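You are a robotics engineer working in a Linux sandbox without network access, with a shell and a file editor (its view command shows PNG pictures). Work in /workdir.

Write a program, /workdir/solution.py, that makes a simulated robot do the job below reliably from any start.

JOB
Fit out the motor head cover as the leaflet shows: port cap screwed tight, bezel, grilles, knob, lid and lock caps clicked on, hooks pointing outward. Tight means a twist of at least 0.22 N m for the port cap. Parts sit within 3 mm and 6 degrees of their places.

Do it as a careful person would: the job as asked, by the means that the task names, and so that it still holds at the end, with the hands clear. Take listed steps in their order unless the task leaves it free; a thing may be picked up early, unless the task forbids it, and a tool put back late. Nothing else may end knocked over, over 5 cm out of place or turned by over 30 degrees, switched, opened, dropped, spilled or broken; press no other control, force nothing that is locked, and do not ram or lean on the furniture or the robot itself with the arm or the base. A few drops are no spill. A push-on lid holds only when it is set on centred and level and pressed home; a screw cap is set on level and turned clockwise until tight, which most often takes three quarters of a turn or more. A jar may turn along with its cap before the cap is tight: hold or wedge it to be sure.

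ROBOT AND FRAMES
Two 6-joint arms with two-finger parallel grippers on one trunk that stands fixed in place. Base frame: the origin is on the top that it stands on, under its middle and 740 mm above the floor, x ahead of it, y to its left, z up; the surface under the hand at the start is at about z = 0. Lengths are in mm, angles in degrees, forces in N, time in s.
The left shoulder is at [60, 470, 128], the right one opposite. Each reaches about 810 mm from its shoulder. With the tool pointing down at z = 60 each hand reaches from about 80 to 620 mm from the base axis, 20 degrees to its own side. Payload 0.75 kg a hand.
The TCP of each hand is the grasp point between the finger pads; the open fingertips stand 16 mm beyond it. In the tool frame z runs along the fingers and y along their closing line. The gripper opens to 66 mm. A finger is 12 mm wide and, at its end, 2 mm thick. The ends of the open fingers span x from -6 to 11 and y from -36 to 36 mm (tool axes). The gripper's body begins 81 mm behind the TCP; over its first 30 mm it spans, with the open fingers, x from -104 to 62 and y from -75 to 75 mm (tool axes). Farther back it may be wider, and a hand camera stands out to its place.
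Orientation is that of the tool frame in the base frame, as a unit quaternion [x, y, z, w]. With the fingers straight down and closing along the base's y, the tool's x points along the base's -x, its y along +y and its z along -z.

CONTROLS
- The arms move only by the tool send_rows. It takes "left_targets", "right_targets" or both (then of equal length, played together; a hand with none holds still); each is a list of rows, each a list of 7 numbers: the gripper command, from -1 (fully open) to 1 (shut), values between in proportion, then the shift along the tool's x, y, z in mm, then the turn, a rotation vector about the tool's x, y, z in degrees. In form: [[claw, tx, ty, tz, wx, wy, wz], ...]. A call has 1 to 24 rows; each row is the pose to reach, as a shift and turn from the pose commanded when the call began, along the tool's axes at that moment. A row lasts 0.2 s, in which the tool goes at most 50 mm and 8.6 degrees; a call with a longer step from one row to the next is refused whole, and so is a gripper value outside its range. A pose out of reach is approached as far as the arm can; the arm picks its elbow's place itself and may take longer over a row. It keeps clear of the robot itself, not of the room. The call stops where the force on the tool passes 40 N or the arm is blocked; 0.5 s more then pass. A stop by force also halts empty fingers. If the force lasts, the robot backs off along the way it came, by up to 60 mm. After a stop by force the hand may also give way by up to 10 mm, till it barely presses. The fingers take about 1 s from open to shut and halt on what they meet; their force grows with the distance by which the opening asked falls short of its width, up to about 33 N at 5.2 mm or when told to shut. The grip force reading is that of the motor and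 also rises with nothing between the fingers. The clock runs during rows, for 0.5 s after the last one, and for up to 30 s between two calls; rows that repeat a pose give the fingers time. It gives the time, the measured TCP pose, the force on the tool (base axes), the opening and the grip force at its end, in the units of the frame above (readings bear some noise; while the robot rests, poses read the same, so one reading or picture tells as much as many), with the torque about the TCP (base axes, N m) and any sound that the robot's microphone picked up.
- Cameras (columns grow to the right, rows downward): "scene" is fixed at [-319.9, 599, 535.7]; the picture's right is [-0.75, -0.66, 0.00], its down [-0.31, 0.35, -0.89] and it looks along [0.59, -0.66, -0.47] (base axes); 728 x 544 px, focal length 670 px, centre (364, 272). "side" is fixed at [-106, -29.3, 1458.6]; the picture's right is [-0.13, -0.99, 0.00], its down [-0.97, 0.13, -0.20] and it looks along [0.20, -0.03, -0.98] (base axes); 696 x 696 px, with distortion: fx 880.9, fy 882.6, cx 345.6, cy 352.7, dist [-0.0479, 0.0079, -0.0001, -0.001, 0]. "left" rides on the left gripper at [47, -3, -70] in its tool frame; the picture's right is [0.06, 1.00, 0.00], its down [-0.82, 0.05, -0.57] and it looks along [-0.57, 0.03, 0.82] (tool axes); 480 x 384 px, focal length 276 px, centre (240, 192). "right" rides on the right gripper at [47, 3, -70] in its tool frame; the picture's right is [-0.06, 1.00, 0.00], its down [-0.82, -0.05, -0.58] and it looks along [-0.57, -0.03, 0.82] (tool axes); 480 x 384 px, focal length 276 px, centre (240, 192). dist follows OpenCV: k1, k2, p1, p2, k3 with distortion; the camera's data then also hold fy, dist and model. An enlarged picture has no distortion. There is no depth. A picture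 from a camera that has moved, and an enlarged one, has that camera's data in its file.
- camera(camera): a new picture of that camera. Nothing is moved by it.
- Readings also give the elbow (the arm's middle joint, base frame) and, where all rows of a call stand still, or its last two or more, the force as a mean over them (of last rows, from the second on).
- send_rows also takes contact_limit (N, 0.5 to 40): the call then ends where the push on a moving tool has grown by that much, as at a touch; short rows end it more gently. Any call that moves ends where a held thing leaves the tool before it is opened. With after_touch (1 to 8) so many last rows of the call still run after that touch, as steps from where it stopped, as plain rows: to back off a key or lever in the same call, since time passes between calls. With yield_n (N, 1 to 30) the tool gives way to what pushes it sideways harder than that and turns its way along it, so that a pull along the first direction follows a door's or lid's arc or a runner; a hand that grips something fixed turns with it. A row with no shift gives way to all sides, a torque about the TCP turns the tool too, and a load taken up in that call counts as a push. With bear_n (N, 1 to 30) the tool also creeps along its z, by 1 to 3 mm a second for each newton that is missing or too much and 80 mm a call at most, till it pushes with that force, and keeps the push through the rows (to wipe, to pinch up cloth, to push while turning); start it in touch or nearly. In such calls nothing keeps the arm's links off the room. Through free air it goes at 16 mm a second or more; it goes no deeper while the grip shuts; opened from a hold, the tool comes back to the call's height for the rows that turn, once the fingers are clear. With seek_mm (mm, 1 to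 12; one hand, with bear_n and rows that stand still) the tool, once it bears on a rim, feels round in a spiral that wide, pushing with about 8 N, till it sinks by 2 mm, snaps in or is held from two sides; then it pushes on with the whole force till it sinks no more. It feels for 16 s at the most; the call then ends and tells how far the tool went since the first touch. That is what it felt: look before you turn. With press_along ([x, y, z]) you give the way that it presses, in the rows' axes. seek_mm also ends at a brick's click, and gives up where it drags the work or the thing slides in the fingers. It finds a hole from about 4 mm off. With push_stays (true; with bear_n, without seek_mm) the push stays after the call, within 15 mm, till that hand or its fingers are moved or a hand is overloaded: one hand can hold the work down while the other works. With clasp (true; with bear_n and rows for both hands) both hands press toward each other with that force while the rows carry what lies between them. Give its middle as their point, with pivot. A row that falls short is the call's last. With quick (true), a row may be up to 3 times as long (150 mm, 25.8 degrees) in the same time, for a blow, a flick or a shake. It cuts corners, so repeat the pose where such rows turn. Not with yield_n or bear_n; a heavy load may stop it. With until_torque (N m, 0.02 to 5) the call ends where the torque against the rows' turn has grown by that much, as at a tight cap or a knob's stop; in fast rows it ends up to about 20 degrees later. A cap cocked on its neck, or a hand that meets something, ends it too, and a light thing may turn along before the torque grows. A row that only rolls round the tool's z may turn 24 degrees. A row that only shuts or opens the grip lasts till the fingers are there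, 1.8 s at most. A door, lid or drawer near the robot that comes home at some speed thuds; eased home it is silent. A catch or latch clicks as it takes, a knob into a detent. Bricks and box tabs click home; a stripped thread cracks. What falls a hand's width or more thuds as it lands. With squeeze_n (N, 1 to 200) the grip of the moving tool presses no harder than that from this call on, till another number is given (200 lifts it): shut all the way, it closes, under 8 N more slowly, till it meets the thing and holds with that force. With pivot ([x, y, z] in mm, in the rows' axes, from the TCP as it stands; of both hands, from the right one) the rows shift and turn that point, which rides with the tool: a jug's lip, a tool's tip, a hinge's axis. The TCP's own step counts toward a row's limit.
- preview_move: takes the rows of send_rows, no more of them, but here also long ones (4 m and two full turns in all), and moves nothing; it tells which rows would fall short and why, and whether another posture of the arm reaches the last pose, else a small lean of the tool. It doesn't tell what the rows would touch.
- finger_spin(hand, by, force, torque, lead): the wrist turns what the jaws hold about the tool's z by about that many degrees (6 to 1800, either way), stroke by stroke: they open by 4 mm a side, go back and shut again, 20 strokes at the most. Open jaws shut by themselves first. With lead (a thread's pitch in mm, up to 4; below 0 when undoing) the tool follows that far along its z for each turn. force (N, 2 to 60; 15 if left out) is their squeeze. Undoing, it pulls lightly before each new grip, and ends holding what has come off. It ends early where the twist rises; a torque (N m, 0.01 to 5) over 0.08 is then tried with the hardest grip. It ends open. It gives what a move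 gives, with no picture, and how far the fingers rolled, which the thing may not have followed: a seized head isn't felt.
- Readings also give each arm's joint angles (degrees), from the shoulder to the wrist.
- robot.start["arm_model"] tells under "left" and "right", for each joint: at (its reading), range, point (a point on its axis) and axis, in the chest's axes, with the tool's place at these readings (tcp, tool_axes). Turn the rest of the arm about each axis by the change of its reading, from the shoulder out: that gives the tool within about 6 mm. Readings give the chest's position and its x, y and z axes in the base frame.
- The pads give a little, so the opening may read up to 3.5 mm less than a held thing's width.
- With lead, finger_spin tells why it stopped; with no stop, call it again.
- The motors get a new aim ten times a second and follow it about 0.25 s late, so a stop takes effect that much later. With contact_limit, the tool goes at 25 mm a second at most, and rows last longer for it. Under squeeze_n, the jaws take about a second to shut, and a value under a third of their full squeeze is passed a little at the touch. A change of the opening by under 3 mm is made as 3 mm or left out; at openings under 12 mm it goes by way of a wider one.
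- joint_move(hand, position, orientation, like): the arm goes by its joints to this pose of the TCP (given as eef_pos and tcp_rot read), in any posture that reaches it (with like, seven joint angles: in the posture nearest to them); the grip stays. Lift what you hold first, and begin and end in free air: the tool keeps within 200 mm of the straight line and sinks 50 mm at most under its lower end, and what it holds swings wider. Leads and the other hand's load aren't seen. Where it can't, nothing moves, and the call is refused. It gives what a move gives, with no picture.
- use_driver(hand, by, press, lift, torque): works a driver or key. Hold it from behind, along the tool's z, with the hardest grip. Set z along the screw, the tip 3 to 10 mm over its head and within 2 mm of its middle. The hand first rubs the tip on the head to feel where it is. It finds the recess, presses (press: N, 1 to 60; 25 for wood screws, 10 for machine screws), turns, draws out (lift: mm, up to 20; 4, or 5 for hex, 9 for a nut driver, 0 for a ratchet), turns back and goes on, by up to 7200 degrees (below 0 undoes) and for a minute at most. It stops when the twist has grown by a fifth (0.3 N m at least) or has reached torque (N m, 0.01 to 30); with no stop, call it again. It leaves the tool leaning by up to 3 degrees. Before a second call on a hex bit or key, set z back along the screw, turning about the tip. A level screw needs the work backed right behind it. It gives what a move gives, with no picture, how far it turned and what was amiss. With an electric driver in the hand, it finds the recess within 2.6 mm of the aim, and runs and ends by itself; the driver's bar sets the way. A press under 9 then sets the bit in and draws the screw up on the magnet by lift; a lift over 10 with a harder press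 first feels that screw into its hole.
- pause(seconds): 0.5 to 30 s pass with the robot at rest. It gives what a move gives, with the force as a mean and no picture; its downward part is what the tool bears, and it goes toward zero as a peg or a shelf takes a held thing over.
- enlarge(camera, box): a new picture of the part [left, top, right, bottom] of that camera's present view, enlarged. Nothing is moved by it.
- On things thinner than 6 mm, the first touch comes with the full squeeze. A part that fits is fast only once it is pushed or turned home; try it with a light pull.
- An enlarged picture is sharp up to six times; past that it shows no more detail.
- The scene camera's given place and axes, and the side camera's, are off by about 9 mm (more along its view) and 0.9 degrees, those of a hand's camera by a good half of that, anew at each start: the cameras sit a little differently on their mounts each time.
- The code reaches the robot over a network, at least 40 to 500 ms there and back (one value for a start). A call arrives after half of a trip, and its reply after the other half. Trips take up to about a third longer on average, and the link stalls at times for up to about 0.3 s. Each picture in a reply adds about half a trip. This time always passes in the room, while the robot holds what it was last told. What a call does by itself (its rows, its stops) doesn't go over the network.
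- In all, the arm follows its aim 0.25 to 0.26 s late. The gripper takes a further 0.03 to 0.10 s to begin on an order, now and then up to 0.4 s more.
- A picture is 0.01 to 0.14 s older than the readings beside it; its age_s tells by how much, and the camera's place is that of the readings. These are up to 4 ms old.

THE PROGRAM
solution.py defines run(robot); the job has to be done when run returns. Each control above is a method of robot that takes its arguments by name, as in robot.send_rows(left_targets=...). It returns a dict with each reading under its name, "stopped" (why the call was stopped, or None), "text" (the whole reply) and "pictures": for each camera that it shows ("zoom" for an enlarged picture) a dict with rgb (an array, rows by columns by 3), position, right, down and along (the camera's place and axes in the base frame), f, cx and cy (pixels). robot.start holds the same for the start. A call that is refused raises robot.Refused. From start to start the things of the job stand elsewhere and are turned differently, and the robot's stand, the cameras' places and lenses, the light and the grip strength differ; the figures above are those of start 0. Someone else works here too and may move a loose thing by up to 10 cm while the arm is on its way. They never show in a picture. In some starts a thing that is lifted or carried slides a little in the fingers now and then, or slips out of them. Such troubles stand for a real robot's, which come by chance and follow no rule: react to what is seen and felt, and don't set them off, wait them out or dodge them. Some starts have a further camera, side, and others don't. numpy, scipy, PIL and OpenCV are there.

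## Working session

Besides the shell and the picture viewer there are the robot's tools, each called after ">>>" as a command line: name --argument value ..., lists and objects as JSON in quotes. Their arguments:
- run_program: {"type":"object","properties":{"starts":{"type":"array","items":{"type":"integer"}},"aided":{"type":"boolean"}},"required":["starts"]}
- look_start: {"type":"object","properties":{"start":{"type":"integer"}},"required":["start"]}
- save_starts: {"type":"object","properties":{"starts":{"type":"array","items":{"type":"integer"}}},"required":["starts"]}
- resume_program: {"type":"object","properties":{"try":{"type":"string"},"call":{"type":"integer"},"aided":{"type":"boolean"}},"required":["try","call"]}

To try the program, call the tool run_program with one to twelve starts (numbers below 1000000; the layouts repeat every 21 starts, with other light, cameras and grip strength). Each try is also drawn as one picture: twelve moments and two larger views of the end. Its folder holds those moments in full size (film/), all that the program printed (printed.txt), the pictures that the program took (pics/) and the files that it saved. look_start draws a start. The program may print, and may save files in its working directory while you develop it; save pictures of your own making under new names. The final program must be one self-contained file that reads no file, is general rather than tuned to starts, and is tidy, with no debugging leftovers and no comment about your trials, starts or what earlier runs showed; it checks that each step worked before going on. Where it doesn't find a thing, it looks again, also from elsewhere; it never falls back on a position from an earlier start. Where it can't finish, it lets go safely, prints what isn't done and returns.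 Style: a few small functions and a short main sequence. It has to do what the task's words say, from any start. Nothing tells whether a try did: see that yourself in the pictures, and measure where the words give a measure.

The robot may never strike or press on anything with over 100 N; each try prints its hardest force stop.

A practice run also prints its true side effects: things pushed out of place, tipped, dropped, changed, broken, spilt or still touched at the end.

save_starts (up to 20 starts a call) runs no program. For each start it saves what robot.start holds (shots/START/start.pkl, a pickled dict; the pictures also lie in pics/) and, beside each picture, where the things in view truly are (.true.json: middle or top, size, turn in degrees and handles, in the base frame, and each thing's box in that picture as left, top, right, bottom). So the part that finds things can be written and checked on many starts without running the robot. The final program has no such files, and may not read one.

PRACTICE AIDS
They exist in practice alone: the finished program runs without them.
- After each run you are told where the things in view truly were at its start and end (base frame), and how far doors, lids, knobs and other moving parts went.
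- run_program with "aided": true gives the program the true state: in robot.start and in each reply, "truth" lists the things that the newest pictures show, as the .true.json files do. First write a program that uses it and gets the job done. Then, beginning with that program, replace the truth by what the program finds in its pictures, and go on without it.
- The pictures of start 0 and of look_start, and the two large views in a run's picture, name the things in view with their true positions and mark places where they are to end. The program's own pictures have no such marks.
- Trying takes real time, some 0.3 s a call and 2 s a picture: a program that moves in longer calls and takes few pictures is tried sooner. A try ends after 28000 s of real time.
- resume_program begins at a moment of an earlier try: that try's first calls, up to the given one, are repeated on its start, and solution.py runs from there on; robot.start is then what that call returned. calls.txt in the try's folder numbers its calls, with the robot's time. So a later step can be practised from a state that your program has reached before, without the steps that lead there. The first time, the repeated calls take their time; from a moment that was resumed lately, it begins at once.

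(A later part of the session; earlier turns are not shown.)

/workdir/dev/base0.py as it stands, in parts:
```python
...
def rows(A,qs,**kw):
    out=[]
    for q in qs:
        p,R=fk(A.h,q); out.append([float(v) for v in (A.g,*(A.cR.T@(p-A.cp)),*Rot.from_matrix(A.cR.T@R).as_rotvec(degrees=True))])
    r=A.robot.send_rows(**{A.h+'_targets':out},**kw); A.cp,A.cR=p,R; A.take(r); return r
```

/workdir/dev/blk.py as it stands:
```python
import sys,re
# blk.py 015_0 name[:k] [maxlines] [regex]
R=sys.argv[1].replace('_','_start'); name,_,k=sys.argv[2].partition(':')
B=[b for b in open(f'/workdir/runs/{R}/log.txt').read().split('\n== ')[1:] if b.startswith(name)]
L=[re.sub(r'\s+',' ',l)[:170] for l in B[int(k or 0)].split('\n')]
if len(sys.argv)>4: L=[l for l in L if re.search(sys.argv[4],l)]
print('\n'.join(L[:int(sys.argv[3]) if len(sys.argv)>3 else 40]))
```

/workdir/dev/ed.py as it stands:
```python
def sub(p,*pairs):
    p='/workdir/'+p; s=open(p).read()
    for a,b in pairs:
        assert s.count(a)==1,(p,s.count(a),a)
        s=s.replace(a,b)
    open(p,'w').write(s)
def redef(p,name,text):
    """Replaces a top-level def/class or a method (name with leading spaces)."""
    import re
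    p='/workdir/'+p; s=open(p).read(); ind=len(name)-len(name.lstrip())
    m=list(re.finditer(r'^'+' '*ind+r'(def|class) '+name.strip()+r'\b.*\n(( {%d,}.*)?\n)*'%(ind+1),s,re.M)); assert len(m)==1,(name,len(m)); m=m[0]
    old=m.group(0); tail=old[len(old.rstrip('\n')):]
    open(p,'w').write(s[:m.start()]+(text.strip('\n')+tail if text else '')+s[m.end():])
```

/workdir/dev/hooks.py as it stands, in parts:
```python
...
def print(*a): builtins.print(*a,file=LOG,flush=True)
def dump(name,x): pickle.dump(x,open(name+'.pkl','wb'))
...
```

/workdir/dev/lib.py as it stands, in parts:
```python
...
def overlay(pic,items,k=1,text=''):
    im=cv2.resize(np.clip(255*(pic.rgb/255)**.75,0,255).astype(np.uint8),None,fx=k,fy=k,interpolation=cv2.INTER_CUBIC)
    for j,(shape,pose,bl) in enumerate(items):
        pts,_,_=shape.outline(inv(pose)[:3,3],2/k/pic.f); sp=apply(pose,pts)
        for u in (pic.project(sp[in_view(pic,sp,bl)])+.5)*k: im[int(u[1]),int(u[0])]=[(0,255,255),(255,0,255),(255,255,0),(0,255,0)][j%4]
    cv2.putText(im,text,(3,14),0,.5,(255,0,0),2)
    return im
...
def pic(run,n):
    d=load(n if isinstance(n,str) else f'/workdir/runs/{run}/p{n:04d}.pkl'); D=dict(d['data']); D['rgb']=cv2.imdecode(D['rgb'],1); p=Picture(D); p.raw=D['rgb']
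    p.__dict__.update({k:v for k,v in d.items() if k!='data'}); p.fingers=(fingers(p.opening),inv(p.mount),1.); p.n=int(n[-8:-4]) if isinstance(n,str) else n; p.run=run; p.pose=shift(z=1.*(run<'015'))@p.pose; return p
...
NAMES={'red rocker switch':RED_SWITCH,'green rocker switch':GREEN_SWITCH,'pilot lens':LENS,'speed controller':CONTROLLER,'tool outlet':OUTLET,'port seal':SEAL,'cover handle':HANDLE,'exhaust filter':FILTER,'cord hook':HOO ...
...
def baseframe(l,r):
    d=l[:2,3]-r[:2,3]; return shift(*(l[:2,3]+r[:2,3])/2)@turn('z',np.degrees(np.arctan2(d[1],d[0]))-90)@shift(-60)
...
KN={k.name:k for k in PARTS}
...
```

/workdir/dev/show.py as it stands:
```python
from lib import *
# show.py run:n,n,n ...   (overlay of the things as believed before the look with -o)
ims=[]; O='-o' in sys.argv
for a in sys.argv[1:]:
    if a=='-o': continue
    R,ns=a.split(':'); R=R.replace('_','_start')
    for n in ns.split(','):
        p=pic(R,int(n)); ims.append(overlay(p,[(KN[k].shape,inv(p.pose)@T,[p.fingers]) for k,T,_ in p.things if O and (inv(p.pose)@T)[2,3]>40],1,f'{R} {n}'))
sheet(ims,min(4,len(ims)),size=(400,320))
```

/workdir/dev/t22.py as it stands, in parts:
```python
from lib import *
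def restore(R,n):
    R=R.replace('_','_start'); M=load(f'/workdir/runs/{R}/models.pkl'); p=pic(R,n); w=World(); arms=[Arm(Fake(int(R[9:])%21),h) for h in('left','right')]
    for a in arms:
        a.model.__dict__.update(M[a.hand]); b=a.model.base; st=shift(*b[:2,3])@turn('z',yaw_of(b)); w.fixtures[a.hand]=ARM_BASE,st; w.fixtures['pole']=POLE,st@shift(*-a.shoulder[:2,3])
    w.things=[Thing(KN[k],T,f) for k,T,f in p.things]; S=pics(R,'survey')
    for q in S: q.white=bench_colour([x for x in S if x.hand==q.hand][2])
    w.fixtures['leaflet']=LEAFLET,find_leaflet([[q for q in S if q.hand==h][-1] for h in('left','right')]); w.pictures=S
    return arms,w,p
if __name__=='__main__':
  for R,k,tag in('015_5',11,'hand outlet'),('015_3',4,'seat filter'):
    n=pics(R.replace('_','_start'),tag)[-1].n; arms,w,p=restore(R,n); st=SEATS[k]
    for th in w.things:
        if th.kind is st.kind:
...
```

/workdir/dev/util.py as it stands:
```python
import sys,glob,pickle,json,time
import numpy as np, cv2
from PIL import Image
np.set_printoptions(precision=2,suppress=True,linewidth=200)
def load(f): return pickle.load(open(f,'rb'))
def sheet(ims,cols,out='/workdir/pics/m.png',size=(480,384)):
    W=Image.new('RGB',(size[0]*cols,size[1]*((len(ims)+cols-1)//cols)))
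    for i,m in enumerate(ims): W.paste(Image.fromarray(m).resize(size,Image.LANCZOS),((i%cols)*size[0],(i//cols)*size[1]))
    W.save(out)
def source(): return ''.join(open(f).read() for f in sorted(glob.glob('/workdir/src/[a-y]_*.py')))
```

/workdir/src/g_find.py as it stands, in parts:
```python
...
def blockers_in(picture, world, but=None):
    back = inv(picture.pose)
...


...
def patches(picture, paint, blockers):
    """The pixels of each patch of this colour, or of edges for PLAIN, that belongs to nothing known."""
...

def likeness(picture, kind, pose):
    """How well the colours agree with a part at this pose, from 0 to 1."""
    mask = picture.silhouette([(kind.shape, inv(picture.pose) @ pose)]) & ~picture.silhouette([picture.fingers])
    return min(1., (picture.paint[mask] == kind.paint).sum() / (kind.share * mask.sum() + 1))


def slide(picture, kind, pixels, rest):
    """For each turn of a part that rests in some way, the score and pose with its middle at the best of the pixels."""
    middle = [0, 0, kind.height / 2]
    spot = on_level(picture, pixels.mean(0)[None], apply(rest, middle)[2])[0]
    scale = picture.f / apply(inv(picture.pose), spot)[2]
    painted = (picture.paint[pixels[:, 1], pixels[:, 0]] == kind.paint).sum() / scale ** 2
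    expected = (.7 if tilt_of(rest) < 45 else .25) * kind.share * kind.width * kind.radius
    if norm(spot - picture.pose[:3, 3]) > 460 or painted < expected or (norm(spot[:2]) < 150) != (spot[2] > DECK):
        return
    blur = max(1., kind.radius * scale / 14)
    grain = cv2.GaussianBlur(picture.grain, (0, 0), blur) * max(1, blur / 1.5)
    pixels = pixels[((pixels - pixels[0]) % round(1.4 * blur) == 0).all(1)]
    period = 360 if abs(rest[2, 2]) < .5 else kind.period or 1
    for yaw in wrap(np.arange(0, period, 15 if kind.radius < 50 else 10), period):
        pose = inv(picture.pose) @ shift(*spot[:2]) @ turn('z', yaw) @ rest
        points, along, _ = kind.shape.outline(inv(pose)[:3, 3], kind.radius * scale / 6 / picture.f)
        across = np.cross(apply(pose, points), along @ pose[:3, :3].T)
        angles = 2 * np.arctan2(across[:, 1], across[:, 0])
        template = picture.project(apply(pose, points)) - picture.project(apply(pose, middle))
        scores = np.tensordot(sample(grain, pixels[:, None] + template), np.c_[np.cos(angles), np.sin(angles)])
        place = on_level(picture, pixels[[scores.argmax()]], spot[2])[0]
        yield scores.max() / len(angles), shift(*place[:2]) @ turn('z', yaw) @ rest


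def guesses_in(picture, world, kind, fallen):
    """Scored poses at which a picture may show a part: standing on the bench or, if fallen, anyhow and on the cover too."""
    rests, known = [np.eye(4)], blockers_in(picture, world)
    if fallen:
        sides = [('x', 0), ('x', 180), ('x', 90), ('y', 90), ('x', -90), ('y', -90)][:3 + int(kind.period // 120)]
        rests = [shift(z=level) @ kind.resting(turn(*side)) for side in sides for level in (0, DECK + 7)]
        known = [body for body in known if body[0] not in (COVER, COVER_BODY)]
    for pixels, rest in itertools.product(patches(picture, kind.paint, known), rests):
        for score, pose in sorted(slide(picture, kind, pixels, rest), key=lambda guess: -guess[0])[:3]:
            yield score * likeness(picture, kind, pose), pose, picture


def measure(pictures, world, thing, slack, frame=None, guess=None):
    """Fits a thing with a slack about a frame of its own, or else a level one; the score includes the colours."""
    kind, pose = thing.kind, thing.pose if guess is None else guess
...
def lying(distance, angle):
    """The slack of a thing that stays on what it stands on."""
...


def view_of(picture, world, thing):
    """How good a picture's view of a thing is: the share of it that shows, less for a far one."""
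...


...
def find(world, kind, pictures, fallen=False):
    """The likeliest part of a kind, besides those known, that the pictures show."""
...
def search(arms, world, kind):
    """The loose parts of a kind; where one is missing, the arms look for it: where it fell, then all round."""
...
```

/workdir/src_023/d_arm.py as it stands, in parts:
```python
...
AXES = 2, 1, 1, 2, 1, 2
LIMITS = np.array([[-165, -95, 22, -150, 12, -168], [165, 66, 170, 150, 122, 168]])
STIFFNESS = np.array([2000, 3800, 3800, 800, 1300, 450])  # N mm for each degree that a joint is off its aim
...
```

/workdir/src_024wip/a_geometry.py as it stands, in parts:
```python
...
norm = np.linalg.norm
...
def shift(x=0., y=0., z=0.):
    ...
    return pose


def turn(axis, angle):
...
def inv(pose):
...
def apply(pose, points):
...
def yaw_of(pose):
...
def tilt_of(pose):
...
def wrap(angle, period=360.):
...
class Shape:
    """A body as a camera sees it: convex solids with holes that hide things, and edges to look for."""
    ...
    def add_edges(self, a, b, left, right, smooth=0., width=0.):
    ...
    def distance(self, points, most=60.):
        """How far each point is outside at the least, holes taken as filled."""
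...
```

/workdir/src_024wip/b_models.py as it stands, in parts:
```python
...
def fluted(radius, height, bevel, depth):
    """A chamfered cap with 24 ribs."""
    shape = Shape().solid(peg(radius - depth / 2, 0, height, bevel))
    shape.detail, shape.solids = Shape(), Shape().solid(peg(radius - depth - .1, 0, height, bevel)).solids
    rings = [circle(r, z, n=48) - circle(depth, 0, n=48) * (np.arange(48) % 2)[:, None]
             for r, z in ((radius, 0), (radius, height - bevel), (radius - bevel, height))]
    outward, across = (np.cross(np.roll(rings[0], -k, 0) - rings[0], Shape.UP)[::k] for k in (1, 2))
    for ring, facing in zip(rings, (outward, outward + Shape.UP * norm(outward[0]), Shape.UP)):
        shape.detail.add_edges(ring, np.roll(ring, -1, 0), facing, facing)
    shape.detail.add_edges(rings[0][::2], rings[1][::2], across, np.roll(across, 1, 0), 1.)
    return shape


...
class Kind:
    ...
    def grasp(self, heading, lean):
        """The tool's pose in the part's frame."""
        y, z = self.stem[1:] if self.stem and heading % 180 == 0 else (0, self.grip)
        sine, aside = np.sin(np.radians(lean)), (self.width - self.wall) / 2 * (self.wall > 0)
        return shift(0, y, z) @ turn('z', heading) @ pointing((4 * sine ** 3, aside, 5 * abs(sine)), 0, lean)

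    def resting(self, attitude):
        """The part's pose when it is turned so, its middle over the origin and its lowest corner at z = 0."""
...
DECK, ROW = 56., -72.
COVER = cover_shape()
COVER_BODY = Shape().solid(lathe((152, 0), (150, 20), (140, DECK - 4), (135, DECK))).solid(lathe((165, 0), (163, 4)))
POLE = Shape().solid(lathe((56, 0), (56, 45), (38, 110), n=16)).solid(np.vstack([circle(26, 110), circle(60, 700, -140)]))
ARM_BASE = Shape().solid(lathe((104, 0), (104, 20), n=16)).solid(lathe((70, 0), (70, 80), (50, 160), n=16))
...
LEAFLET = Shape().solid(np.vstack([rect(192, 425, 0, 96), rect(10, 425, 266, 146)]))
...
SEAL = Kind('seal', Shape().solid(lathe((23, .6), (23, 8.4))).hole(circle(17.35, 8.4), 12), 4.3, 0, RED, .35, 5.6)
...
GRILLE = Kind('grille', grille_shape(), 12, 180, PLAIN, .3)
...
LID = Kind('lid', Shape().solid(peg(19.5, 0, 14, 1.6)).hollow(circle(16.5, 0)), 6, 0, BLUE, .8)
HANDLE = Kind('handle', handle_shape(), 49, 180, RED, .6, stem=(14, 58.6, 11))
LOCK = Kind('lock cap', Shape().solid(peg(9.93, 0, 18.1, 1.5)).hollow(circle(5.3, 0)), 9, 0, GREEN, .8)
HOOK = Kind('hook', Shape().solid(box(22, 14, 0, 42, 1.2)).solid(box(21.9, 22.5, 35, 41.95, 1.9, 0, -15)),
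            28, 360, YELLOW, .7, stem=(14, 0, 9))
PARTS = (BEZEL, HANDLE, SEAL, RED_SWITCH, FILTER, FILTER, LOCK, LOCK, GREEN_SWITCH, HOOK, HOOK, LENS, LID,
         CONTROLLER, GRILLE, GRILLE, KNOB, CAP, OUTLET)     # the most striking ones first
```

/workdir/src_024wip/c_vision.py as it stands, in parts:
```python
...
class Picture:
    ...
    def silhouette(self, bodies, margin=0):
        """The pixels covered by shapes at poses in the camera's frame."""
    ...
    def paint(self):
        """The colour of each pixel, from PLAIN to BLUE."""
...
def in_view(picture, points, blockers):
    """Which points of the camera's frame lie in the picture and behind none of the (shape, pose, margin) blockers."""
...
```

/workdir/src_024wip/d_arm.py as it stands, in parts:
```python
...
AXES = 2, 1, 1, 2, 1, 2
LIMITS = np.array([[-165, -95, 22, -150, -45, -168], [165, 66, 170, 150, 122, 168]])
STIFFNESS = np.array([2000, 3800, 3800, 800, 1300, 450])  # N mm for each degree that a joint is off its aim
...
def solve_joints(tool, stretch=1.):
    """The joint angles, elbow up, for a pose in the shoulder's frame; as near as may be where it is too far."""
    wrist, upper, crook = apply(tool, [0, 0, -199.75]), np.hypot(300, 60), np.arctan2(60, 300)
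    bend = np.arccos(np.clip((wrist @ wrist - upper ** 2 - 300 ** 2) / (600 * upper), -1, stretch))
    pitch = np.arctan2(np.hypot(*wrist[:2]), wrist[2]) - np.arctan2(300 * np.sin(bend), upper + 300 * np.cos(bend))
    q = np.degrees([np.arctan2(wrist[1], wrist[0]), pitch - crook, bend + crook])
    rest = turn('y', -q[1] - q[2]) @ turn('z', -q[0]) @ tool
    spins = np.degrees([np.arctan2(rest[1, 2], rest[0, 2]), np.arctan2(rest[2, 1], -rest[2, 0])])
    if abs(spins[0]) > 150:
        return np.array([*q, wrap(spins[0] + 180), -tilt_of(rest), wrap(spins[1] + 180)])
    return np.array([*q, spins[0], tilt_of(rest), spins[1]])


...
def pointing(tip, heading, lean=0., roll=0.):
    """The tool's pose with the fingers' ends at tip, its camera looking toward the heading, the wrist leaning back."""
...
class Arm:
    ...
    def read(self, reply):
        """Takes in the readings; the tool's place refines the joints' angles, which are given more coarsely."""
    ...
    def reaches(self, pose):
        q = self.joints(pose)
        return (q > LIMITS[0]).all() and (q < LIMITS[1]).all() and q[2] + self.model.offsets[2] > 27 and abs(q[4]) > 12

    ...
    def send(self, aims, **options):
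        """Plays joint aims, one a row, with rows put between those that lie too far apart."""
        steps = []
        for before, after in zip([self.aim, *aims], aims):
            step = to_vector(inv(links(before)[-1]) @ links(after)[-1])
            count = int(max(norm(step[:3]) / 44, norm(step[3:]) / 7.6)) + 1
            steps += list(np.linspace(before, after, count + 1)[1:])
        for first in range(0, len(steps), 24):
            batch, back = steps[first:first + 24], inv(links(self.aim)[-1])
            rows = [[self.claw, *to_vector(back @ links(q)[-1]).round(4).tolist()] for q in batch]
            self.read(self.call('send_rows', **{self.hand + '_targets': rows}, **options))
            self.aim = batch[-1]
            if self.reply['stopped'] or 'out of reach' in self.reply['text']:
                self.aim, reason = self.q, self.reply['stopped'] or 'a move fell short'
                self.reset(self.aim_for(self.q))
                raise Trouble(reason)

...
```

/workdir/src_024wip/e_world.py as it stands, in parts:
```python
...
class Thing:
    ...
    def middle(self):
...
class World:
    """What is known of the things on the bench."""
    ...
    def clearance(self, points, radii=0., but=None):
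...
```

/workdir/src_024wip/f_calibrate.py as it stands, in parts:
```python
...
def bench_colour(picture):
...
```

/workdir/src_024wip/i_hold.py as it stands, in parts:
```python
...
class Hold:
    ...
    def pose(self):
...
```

```bash
cd /workdir/dev && export PYTHONPATH=.:$PYTHONPATH && python3 - <<'E'
from lib import *
d=load('/workdir/shots/0/start.pkl'); print(d['arm_model']['right']['range'],d['arm_model']['left']['range'])
for R,ns in(('4',(499,503,504,505,506)),('6',(259,263,264,265,266)),('7',(555,559,560,561,562,563)),('8',(513,516,517,518)),('0',(761,764,765,766,767)),('10',(1016,1019,1020,1021,1022,1100,1101,1102,1103,1104,1105,1106,1107))):
    for n in ns:
        try: p=pic('025_start'+R,n); print(R,n,p.tag,p.q.round())
        except FileNotFoundError: pass
E
python3 show.py -o 025_0:754,756,761 025_10:1011,1016 2>&1 | tail -1; python3 blk.py 025_10 handle:1 14
```

```text
[[-175.0, 175.0], [-104.0, 70.0], [0.0, 0.0], [2.0, 178.0], [-175.0, 175.0], [-105.0, 126.0], [-175.0, 175.0]] [[-175.0, 175.0], [-104.0, 70.0], [0.0, 0.0], [2.0, 178.0], [-175.0, 175.0], [-105.0, 126.0], [-175.0, 175.0]]
4 499 pick red switch [-48.  24.  86. -22.  84. -44.]
4 505 down red switch [-101.   21.  114.   51.   70. -132.]
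6 259 pick filter [ 55.  11. 131.  -4.  75.  -4.]
6 264 pick filter [ 55.   2. 129.  -4.  86.  -5.]
6 266 fallen [ 66. -16. 133.  -6.  70. 140.]
7 555 pick outlet [-83.  18. 118.   7.  85.   5.]
7 560 pick outlet [-51.  -1. 130. -27.  80. -37.]
7 563 fallen [-64.   6. 106.  -7.  77. 135.]
8 513 pick controller [-14.  53.  53.  -0. 113.  -0.]
8 518 down controller [  9.  28. 102. -55.  73. 129.]
0 761 down handle [ -33.    0.  148. -148.   23.  157.]
10 1016 down handle [  -9.    1.  148. -148.   23.  161.]
10 1020 down handle [ -33.   -6.  156.  120.   31. -144.]
10 1101 down handle [ -22.    0.  148. -148.   22.  160.]
FileNotFoundError: [Errno 2] No such file or directory: '/workdir/runs/025_start0/p0754.pkl'
handle left lean 52 open 29 cost inf RELAY 40 1900
 [1006] track 0.49/0.43 [-0.51 -0.14 -0.42 0.31 -0.08 -0.16] z 12.9
 [1008] near 0.48 [-0.05 0.29 -0.17 0.12 -0.05 0. ] z 13.0
 down [0.78 0.1 1.91] [-0.13 -0.21 -0.03]
 down [1.9 0.34 1.32] [-0.37 -0.27 -0.28]
 opening 14.0 14
 fits 0.42 [0. 0. 0. 0. 0. 0.]
 [1013] held [ 0.07 0.27 0.14 -0.07 0.04 0.16]
 fits 0.41 0.41 [ 0.17 -0.13 0.12 -0.12 -0.34 -0.19]
 [1016] held [ 0.07 -0.03 0. -0.05 -0.02 -0.04]
 [1017] send_rows {'stopped': 'stopped in row 6 (left hand): the force on the tool passed its limit at 65 N (the readings are from after the stop); the commanded pose is 
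TROUBLE stopped in row 6 (left hand): the force on the tool passed its limit at 65 N (the readings are from after the stop); the commanded pose is now the measured one
 fits 0.25 0.44 [ 0.83 -1.23 3.69 -2.63 -4.75 -1.05]
 [1020] held [ 0.82 -0.63 0.79 -2.86 -4.83 -0.97]
```

```bash
cd /workdir/dev && export PYTHONPATH=.:$PYTHONPATH && cat > show.py <<'E'
from lib import *
# show.py run:n,n,n ...   (nearest picture at or before n; overlay of the things as believed before the look with -o)
import os
ims=[]; O='-o' in sys.argv
for a in sys.argv[1:]:
    if a=='-o': continue
    R,ns=a.split(':'); R=R.replace('_','_start')
    for n in map(int,ns.split(',')):
        while not os.path.exists(f'/workdir/runs/{R}/p{n:04d}.pkl'): n-=1
        p=pic(R,n); ims.append(overlay(p,[(KN[k].shape,inv(p.pose)@T,[p.fingers]) for k,T,f in p.things if O and not f and (inv(p.pose)@T)[2,3]>40],1,f'{R} {n}'))
sheet(ims,min(4,len(ims)),size=(400,320))
E
python3 blk.py 025_1 port:1 6; python3 blk.py 025_1 hook:4 8;  python3 blk.py 025_8 hook:3 8; python3 blk.py 025_0 handle:1 8; python3 show.py -o 025_1:236,240,504,506,1207,1212 025_10:482 025_3:433 025_0:549,571,706 025_2:317
```

```text
port cap right lean 142 open 58 cost inf RELAY 25 452
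 [239] track 0.47/0.43 [-0.51 -0.79 1.7 -0.17 -0.06 -5.27] z 19.2
 [241] near 0.15 [-0.31 -0. 0.16 -0.08 -0.03 -1.86] z 19.0
TROUBLE the port cap is not where it was
 [249] fallen port cap 0.36 [ 155.8 -359.07 8.53] [ 0.01 -0.07 -1. ]
 [258] fallen port cap 0.44 [ 155.51 -358.8 9.74] [-0.02 -0.01 -1. ]
hook right lean 52 open 29 cost inf RELAY 34 2267
 [1209] track 0.54/0.50 [ 0.32 0.14 -0.09 -0.06 -0.11 0.04] z 9.9
 [1211] near 0.61 [-0.12 -0.12 -0.23 0.05 0.11 0.02] z 10.1
 down [-0.7 0.01 5.26] [-0.15 -0.32 -0.04]
 down [-0.22 -1.01 5.04] [-0.36 -0.56 -0.59]
 down [ 0.19 -1.03 4.96] [-0.44 -0.62 -0.43]
TROUBLE the fingers do not get down to the hook
hook right lean 90 open 36 cost inf RELAY 25 2207
 [1053] track 0.48/0.46 [-0.28 -0.11 -0.14 -0.41 -0.06 -0.05] z 10.1
 [1055] near 0.50 [-0.39 -0.27 -0.09 0.2 -0.15 0.15] z 9.7
 down [-0.81 0.31 0.35] [-0.68 0.22 0.05]
 opening 12.8 14
 fits 0.43 [0. 0. 0. 0. 0. 0.]
 [1059] held [ 0.3 1.96 0.08 0.04 -0.31 -0.32]
 fits 0.43 0.50 [ 0.99 0.02 0.5 -0.03 -3.07 -0.2 ]
handle left lean 95 open 36 cost inf RELAY 34 1382
 [708] track 0.46/0.36 [-0.2 -0.53 -0.79 0.36 -0.07 0.06] z 30.7
 [710] near 0.40 [ 0.28 -0.03 0.47 -0.17 0.04 0.04] z 30.3
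 down [ 0.55 -1.14 6.87] [-0.56 -1.01 -0.32]
TROUBLE the fingers do not get down to the handle
```

View /workdir/pics/m.png

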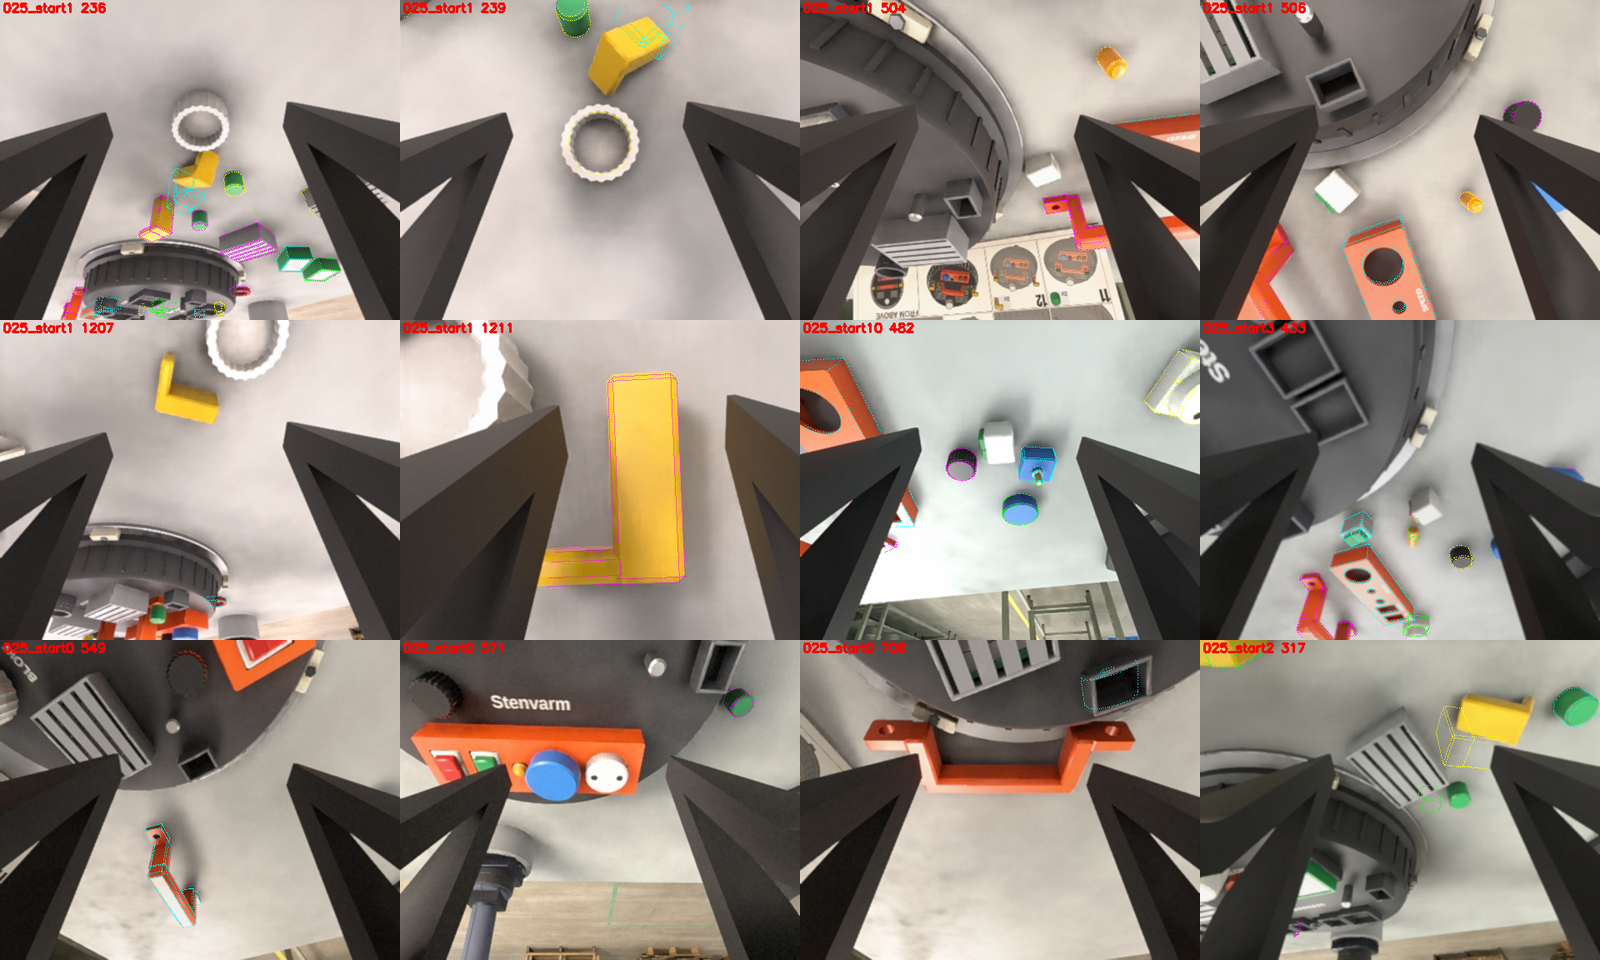

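```bash
cd /workdir/dev && export PYTHONPATH=.:$PYTHONPATH && python3 - <<'E'
from lib import *
for R,n,name in(('1',236,'port cap'),('1',506,'green'),('0',706,'handle')):
    print([t for t in pic('025_start'+R,n).truth if name in t['name']])
print(sorted({t['name'] for n in(1013,) for t in pic('025_start1',n).truth}))
E
cat t25.py
```

```text
[{'name': 'port cap', 'centre': [496.0, -409.0, 11.0], 'size': [44.0, 44.0, 22.0], 'yaw': 139.0, 'tilt': 180, 'foot_top_z': [0.0, 22.0]}]
[{'name': 'green rocker switch', 'centre': [383.0, 128.0, 10.0], 'size': [20.0, 28.0, 27.0], 'yaw': 21.0, 'tilt': 90, 'foot_top_z': [0.0, 20.0]}]
[{'name': 'cover handle', 'centre': [365.0, 56.0, 21.0], 'size': [186.0, 24.0, 60.0], 'yaw': -20.0, 'tilt': 108, 'foot_top_z': [0.0, 42.0], 'handles': [[372.0, 75.0, 14.0]]}]
['cord hook', 'cover handle', 'exhaust filter', 'exhaust grille', 'green rocker switch', 'outlet lid', 'pilot lens', 'port cap', 'port seal', 'red rocker switch', 'speed controller', 'speed knob', 'switch bezel', 'tool outlet']
from t22 import *
# survey regression: found poses against the poses measured just before each first grasp
for a in sys.argv[1:]:
    R=a.replace('_','_start'); F=[(f,load(f)) for f in sorted(glob.glob(f'/workdir/runs/{R}/p0*.pkl'))]; F=[(f,d) for f,d in F if d['tag']!='survey']
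    arms,w,p=restore(a,int(F[0][0][-8:-4])); old=list(w.things); w.things=[]; t0=time.time(); take_stock(w,w.pictures[:0]+[q for h in('left','right') for q in [x for x in w.pictures if x.hand==h][-10:]])
    TR=[(KN[k],T) for i,(f,d) in enumerate(F) if d['tag'].startswith('pick') and F[i+1][1]['tag'].startswith(('hand','down')) for k,T,_ in d['things'] if 'pick '+k==d['tag'] and norm((T-d['pose'])[:3,3])<115]
    out=[]
    for k,T in TR:
        e=[min(norm((t.pose-T)[:2,3]) for t in ths if t.kind is k) for ths in(old,w.things)]
        if max(e)>4 and e[0]<30: out.append('%s %.0f>%.0f'%(k.name,*e))
    print(a,len(w.things),' '.join('%s%.0f'%(t.kind.name[:2],100*t.score) for t in w.things if t.score<.42 or t.kind in(HANDLE,BEZEL)),out,'%.0fs'%(time.time()-t0),flush=True)
```

```bash
cd /workdir/dev && export PYTHONPATH=.:$PYTHONPATH && cat > t27.py <<'E'
from lib import *
import os,re
# fallen-part finder against the truth; t27.py make 025 | t27.py part nparts [regex] [-v]
def world_of(R,ns,cache={}):
    if R not in cache:
        M=load(f'/workdir/runs/{R}/models.pkl'); S=[pic(R,f) for f in sorted(glob.glob(f'/workdir/runs/{R}/p00[01]*.pkl'))]
        cache[R]=M,{h:bench_colour([x for x in S if x.hand==h][2]) for h in M}
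    M,white=cache[R]; P=[pic(R,n) for n in ns]; w=World(); w.fixtures['leaflet']=LEAFLET,shift(260)
    for h in M:
        b=M[h]['base']; st=shift(*b[:2,3])@turn('z',yaw_of(b)); w.fixtures[h]=ARM_BASE,st; w.fixtures['pole']=POLE,st@shift(-60,470 if h=='right' else -470)
    for p in P: p.white=white[p.hand]
    w.things=[Thing(KN[k],T,f,.45) for k,T,f in P[0].things]
    return w,P,baseframe(M['left']['base'],M['right']['base'])
if __name__=='__main__' and sys.argv[1]=='make':
    C=[]
    for f in [f for r in sys.argv[2:] for f in sorted(glob.glob(f'/workdir/runs/{r}_start*/log.txt'))]:
        R=f.split('/')[3]
        for n,name,sc,at in re.findall(r'\[(\d+)\] fallen ([a-z ]+) ([\d.]+) \[([^\]]*)\]',open(f).read()):
            n=int(n); ns=[k for k in range(n-8,n+1) if os.path.exists(f'/workdir/runs/{R}/p{k:04d}.pkl') and load(f'/workdir/runs/{R}/p{k:04d}.pkl')['tag']=='fallen'][-4:]
            if len(ns)<2: continue
            w,P,B=world_of(R,ns); k=KN[name]
            T=[(apply(B,t['centre']),t.get('tilt',0)) for p in P for t in p.truth if NAMES.get(t['name']) is k]
            T=[(c,t) for c,t in T if all(norm(th.middle-c)>14 for th in w.things if th.kind is k) and sum(in_view(p,apply(inv(p.pose),[c]),[p.fingers])[0] and norm(c-p.pose[:3,3])<330 for p in P)>1]
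            if T and sum(R==c[0] and name==c[2] and norm(T[0][0]-c[3])<5 for c in C)<2: C.append((R,ns,name,*T[0]))
            if not T and k in(LOCK,GRILLE): C.append((R,ns,name,np.array(at.split(),float),-1))
    pickle.dump(C,open('fallen.pkl','wb')); print(len(C))
elif __name__=='__main__':
    C=[c for c in load('fallen.pkl') if len(sys.argv)<4 or re.search(sys.argv[3],f'{c[0][:4]+c[0][9:]}:{c[1][-1]} {c[2]}')][int(sys.argv[1])::int(sys.argv[2])]; t0=time.time(); good=[]
    for R,ns,name,c,tilt in C:
        w,P,B=world_of(R,ns); k=KN[name]; f=find(w,k,P,True); mid=apply(f.pose,(k.shape.corners.min(0)+k.shape.corners.max(0))/2); t=tilt_of(f.pose)
        if k is SEAL: t,tilt=min(t,180-t),min(tilt,180-tilt)
        ok=norm(mid-c)<9 and (abs(t-tilt)<10 or tilt<0) and f.score>.27; good+=[f.score]*int(ok)
        if not ok or tilt<0 or '-v' in sys.argv: print('ok ' if ok else 'BAD',f'{R[:4]+R[9:]}:{ns[-1]}',name,'%.2f'%f.score,(mid-c).round().astype(int),'tilt %.0f/%d'%(t,tilt),'z%.0f'%c[2],flush=True)
    print(len(good),'of',len(C),'lowest',np.sort(good)[:8],'%.0fs each'%((time.time()-t0)/len(C)))
E
python3 t27.py make 025
```

```text
176
```

```bash
cd /workdir/dev && export PYTHONPATH=.:$PYTHONPATH && python3 - <<'E'
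from ed import *
sub('src/d_arm.py',("[[-165, -95, 22, -150, -45, -168], [165, 66, 170, 150, 122, 168]]","[[-165, -95, 22, -150, 12, -168], [165, 66, 170, 150, 122, 168]]"),
("""    spins = np.degrees([np.arctan2(rest[1, 2], rest[0, 2]), np.arctan2(rest[2, 1], -rest[2, 0])])
    if abs(spins[0]) > 150:
        return np.array([*q, wrap(spins[0] + 180), -tilt_of(rest), wrap(spins[1] + 180)])
    return np.array([*q, spins[0], tilt_of(rest), spins[1]])
""","""    spins = np.degrees([np.arctan2(rest[1, 2], rest[0, 2]), np.arctan2(rest[2, 1], -rest[2, 0])])
    return np.array([*q, spins[0], tilt_of(rest), spins[1]])
"""),(" > 27 and abs(q[4]) > 12"," > 27"),
("""        steps = []
        for before, after in zip([self.aim, *aims], aims):""","""        steps, aims = [], np.clip(aims, LIMITS[0] - 3, LIMITS[1] + 3)
        for before, after in zip([self.aim, *aims], aims):"""))
sub('src/b_models.py',("""    for ring, facing in zip(rings, (outward, outward + Shape.UP * norm(outward[0]), Shape.UP)):
        shape.detail.add_edges(ring, np.roll(ring, -1, 0), facing, facing)
""","""    slope = outward + Shape.UP * norm(outward[0])
    for ring, faces in zip(rings, ((outward, -Shape.UP), (slope, slope), (Shape.UP, Shape.UP))):
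        shape.detail.add_edges(ring, np.roll(ring, -1, 0), *faces)
"""),
("""        y, z = self.stem[1:] if self.stem and heading % 180 == 0 else (0, self.grip)
        sine, aside = np.sin(np.radians(lean)), (self.width - self.wall) / 2 * (self.wall > 0)
        return shift(0, y, z) @ turn('z', heading) @ pointing((4 * sine ** 3, aside, 5 * abs(sine)), 0, lean)
""","""        if self.stem and heading % 180 == 0:
            return pointing((0, *self.stem[1:]), heading, lean)
        sine, aside = np.sin(np.radians(lean)), (self.width - self.wall) / 2 * (self.wall > 0)
        return turn('z', heading) @ pointing((4 * sine ** 3, aside, self.grip + 5 * abs(sine)), 0, lean)
"""),("stem=(14, 58.6, 11)","stem=(14, 58.6, 15)"),("stem=(14, 0, 9)","stem=(14, 0, 8)"))
redef('src/g_find.py','likeness','''
def likeness(picture, kind, pose):
    """How well the colours agree with a part at this pose, from 0 to 1; a tipped part may hide a small mark."""
    mask = picture.silhouette([(kind.shape, inv(picture.pose) @ pose)]) & ~picture.silhouette([picture.fingers])
    share = (picture.paint[mask] == kind.paint).sum() / (kind.share * mask.sum() + 1)
    return np.clip(share, .75 * (kind.share < .25 and tilt_of(pose) > 45), 1.)
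''')
redef('src/g_find.py','guesses_in','''
def guesses_in(picture, world, kind, fallen):
    """Scored poses at which a picture may show a part: standing on the bench or, if fallen, anyhow and on the cover too."""
    rests, known = [np.eye(4)], blockers_in(picture, world)
    if fallen:
        sides = [('x', 0), ('x', 180), ('x', 90), ('y', 90), ('x', -90), ('y', -90)]
        rests = [shift(z=level) @ kind.resting(turn(*side)) for level in (0, DECK + 3, DECK + 22)
                 for side in sides[:1 if kind.wall else 3 + int(kind.period // 120)]]
        beneath = [COVER, COVER_BODY, *(other.shape for other in PARTS if other.paint != kind.paint)]
        known = [body for body in known if body[0] not in beneath]
    for pixels, rest in itertools.product(patches(picture, kind.paint, known), rests):
        for score, pose in sorted(slide(picture, kind, pixels, rest), key=lambda guess: -guess[0])[:3]:
            yield score * likeness(picture, kind, pose), pose, picture
''')
sub('src/g_find.py',("    if norm(spot - picture.pose[:3, 3]) > 460 or painted < expected or (norm(spot[:2]) < 150) != (spot[2] > DECK):\n",
 "    if not 70 < norm(spot - picture.pose[:3, 3]) < 460 or painted < expected or (norm(spot[:2]) < 150) != (spot[2] > DECK):\n"),
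 ("(.7 if tilt_of(rest) < 45 else .25)","(.7 if tilt_of(rest) < 45 else .15)"))
E
grep -n "LIMITS = " ../src_023/d_arm.py; (timeout 3000 python3 t27.py 0 2 > /tmp/f0.txt 2>&1 &  timeout 3000 python3 t27.py 1 2 > /tmp/f1.txt 2>&1; wait; cat /tmp/f0.txt /tmp/f1.txt | sort | cut -c1-150)
```

```text
8:LIMITS = np.array([[-165, -95, 22, -150, 12, -168], [165, 66, 170, 150, 122, 168]])


                                        ~~~~^^^^^^^^^^^^
                                        ~~~~^^^^^^^^^^^^
    w,P,B=world_of(R,ns); k=KN[name]; f=find(w,k,P,True); mid=apply(f.pose,(k.shape.corners.min(0)+k.shape.corners.max(0))/2); t=tilt_of(f.pose)
    w,P,B=world_of(R,ns); k=KN[name]; f=find(w,k,P,True); mid=apply(f.pose,(k.shape.corners.min(0)+k.shape.corners.max(0))/2); t=tilt_of(f.pose)
  File "/workdir/dev/t27.py", line 30, in <module>
  File "/workdir/dev/t27.py", line 30, in <module>
  File "<string>", line 1026, in slide
  File "<string>", line 1026, in slide
  File "<string>", line 1041, in guesses_in
  File "<string>", line 1041, in guesses_in
  File "<string>", line 1097, in find
  File "<string>", line 1097, in find
  File "<string>", line 409, in sample
  File "<string>", line 409, in sample
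BAD 025_0:538 knob 0.41 [26 58 -1] tilt 85/0 z64
BAD 025_10:155 port cap 0.33 [ 64 186  14] tilt 71/0 z11
BAD 025_10:365 grille 0.22 [ 70 180  -6] tilt 61/-1 z11
BAD 025_10:700 controller 0.50 [ -9   0 -13] tilt 151/29 z76
BAD 025_1:236 port cap 0.37 [-1  2  1] tilt 0/180 z11
BAD 025_2:362 green switch 0.38 [ 0  0 -6] tilt 179/0 z14
BAD 025_2:499 bezel 0.28 [-10 -28  13] tilt 150/151 z51
BAD 025_2:581 bezel 0.23 [-82 -80 -25] tilt 85/173 z166
Traceback (most recent call last):
Traceback (most recent call last):
cv2.error: OpenCV(4.12.0) /io/opencv/modules/imgproc/src/imgwarp.cpp:1703: error: (-215:Assertion failed) !_map1.empty() in function 'remap'
cv2.error: OpenCV(4.12.0) /io/opencv/modules/imgproc/src/imgwarp.cpp:1703: error: (-215:Assertion failed) !_map1.empty() in function 'remap'
ok  025_1:1013 lock cap 0.54 [0 0 0] tilt 91/-1 z9
ok  025_2:308 grille 0.50 [0 0 0] tilt 1/-1 z11
```

```bash
cd /workdir/dev && export PYTHONPATH=.:$PYTHONPATH && python3 - <<'E'
from ed import *
sub('src/g_find.py',("    if not 70 < norm(spot - picture.pose[:3, 3]) < 460 or painted < expected or (norm(spot[:2]) < 150) != (spot[2] > DECK):\n",
"    near = kind.radius + 30 < picture.f / scale and norm(spot - picture.pose[:3, 3]) < 460\n    if not near or painted < expected or (norm(spot[:2]) < 150) != (spot[2] > DECK):\n"))
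sub('dev/t27.py',("f=find(w,k,P,True);","CAND=[]; f=find(w,k,P,True); pickle.dump((R,ns,name,c,tilt,CAND),open(f'/tmp/cand_{R}_{ns[-1]}.pkl','wb'));"),
("if __name__=='__main__' and sys.argv[1]=='make':","""_judge=judge
def judge(P,w,th,fallen):
    V=_judge(P,w,th,fallen); F=[measure([p],w,th,lying(1,3)) for p in V]
    CAND.append((th.pose,th.score,[(view_of(p,w,th),f.score,f.count,likeness(p,th.kind,th.pose)) for p,f in zip(V,F)],min([99]+[norm(o.middle-th.middle) for o in w.things if o.kind is th.kind]),w.clearance(th.middle[None]))); return V
if __name__=='__main__' and sys.argv[1]=='make':"""))
E
(timeout 4000 python3 t27.py 0 2 > /tmp/f0.txt 2>&1 &  timeout 4000 python3 t27.py 1 2 > /tmp/f1.txt 2>&1; wait; cat /tmp/f0.txt /tmp/f1.txt | sort | cut -c1-150)
```

```text
Still running in the background as job /tmp/bash_jobs.1000/ebf830bda697 (pid 9838).
```

```bash
cat /tmp/f0.txt /tmp/f1.txt | sort | grep -v "^ok" | cut -c1-120
```

```text
69 of 88 lowest [0.29 0.3  0.3  0.3  0.32 0.32 0.32 0.34] 13s each
70 of 88 lowest [0.29 0.31 0.32 0.32 0.33 0.35 0.35 0.37] 13s each
BAD 025_0:538 knob 0.41 [26 58 -1] tilt 85/0 z64
BAD 025_10:155 port cap 0.33 [ 64 186  14] tilt 71/0 z11
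BAD 025_10:365 grille 0.22 [ 70 180  -6] tilt 61/-1 z11
BAD 025_10:691 controller 0.49 [ -9   0 -13] tilt 151/29 z76
BAD 025_10:700 controller 0.50 [ -9   0 -13] tilt 151/29 z76
BAD 025_1:236 port cap 0.37 [-1  2  1] tilt 0/180 z11
BAD 025_2:362 green switch 0.38 [ 0  0 -6] tilt 179/0 z14
BAD 025_2:490 bezel 0.35 [ 63 -25 -34] tilt 138/151 z51
BAD 025_2:499 bezel 0.28 [-10 -28  13] tilt 150/151 z51
BAD 025_2:572 bezel 0.19 [ 10  43 -52] tilt 108/172 z146
BAD 025_2:581 bezel 0.20 [ -64  109 -142] tilt 70/173 z166
BAD 025_2:632 bezel 0.34 [-161  168 -102] tilt 30/172 z96
BAD 025_3:291 filter 0.45 [-12  -1 -16] tilt 173/7 z14
BAD 025_3:300 filter 0.57 [-2  1  0] tilt 171/7 z14
BAD 025_3:433 red switch 0.26 [-1  1 -1] tilt 91/90 z14
BAD 025_4:328 filter 0.63 [ 0 -1  0] tilt 180/0 z10
BAD 025_4:337 filter 0.65 [-1 -1 -1] tilt 180/0 z10
BAD 025_6:251 filter 0.65 [-3 -1 -1] tilt 179/0 z10
BAD 025_7:148 port cap 0.38 [ 323 -124    7] tilt 103/0 z11
BAD 025_7:569 outlet 0.20 [  36 -290   83] tilt 84/124 z21
BAD 025_7:620 outlet 0.16 [ 5  3 -4] tilt 147/124 z21
BAD 025_8:1042 hook 0.47 [-11  -8  -1] tilt 90/90 z11
BAD 025_8:1051 hook 0.46 [-11  -8  -1] tilt 90/90 z11
BAD 025_8:326 grille 0.26 [174 -76  14] tilt 91/-1 z83
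BAD 025_8:337 grille 0.31 [  86 -208   46] tilt 134/-1 z26
BAD 025_8:346 grille 0.28 [355 -72   5] tilt 95/-1 z25
BAD 025_8:639 knob 0.48 [-4 -3 -2] tilt 173/0 z8
BAD 025_8:747 handle 0.27 [ -5 -33  11] tilt 23/23 z64
BAD 025_8:987 hook 0.46 [-10  -7  -2] tilt 51/52 z10
BAD 025_8:996 hook 0.47 [-10  -6  -1] tilt 50/52 z10
BAD 025_9:1024 handle 0.20 [ 18  57 -44] tilt 146/34 z76
BAD 025_9:1033 handle 0.34 [122  74 -65] tilt 90/47 z76
BAD 025_9:1095 hook 0.24 [12 -6 12] tilt 43/43 z13
BAD 025_9:434 grille 0.40 [ -3 179  39] tilt 179/-1 z14
BAD 025_9:443 grille 0.35 [-126  306   79] tilt 0/-1 z11
BAD 025_9:466 red switch 0.38 [ 2  5 -4] tilt 172/90 z10
BAD 025_9:819 controller 0.27 [ -2  -5 -10] tilt 71/4 z37
```

```bash
cd /workdir/dev && export PYTHONPATH=.:$PYTHONPATH && cat > t28.py <<'E'
from lib import *
D=[load(f) for f in sorted(glob.glob('/tmp/cand_*.pkl'))]; D=[d for d in D if d[4]>=0 and d[3][2]<95]
def right(k,T,c,tilt):
    t=tilt_of(T)
    if k is SEAL: t,tilt=min(t,180-t),min(tilt,180-tilt)
    return norm(apply(T,(k.shape.corners.min(0)+k.shape.corners.max(0))/2)-c)<(16 if k is HOOK else 9) and abs(t-tilt)<10
X=[]
for R,ns,name,c,tilt,C in D:
    k=KN[name]; rows=[]
    for T,s,V,tw,cl in C:
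        if not V or tw<12: continue
        V=np.array(V); P=apply(T,k.shape.corners); sunk=min(P[:,2].min(),COVER_BODY.distance(P).min()); w=V[:,0]/(V[:,0].sum()+.4)
        rows.append((right(k,T,c,tilt),s,w@V[:,2],w@(V[:,1]*V[:,2]),sunk,tilt_of(T),len(V),cl,V[:,1].min()))
    X.append((f'{R[9:]}:{ns[-1]}{name[:4]}',np.array(rows).reshape(-1,9)))
print(len(X),'no right candidate:',[n for n,r in X if not r[:,0].any()])
X=[(n,r) for n,r in X if r[:,0].any()]
print('sunk of right',np.percentile([r[r[:,0]>0][r[r[:,0]>0,1].argmax(),4] for n,r in X],[0,2,5,25,50,95]))
def test(label,f): print(label,[n for n,r in X if not r[np.argmax(f(*r.T[1:])),0]])
test('mean',lambda s,n,sn,z,t,v,cl,mn:s)
for z0 in(-3,-4):
  for up in(1,1.1,1.2):
    for e in(0,.3,.6): test(f'z{z0} up{up} e{e}',lambda s,n,sn,z,t,v,cl,mn:s*n**e*np.clip(1+(z-z0)/8,0,1)*np.where(t<45,up,1))
E
python3 t28.py | cut -c1-330 | tr -d "'"
```

```text
151 no right candidate: [0:115seal, 0:124seal, 0:267gril, 0:276gril, 0:424outl, 0:433outl, 0:493beze, 0:538knob, 0:549knob, 0:571lid, 0:621lid, 0:695hand, 0:706hand, 0:821hook, 10:1003hand, 10:1036hand, 10:1045hand, 10:1079hand, 10:1088hand, 10:1137hook, 10:1146hook, 10:155port, 10:16Traceback (most recent call last):
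  File "/workdir/dev/t28.py", line 17, in <module>
    print('sunk of right',np.percentile([r[r[:,0]>0][r[r[:,0]>0,1].argmax(),4] for n,r in X],[0,2,5,25,50,95]))
                          ~~~~~~~~~~~~~^^^^^^^^^^^^^^^^^^^^^^^^^^^^^^^^^^^^^^^^^^^^^^^^^^^^^^^^^^^^^^^^^^^^^^^
    return _quantile_unchecked(
        a, q, axis, out, overwrite_input, method, keepdims, weights)
    return _ureduce(a,
                    func=_quantile_ureduce_func,
    ...<5 lines>...
                    overwrite_input=overwrite_input,
                    method=method)
    r = func(a, **kwargs)
    result = _quantile(arr,
                       quantiles=q,
    ...<2 lines>...
                       out=out,
                       weights=wgt)
    slices_having_nans = np.isnan(arr[-1, ...])
                                  ~~~^^^^^^^^^
IndexError: index -1 is out of bounds for axis 0 with size 0
```

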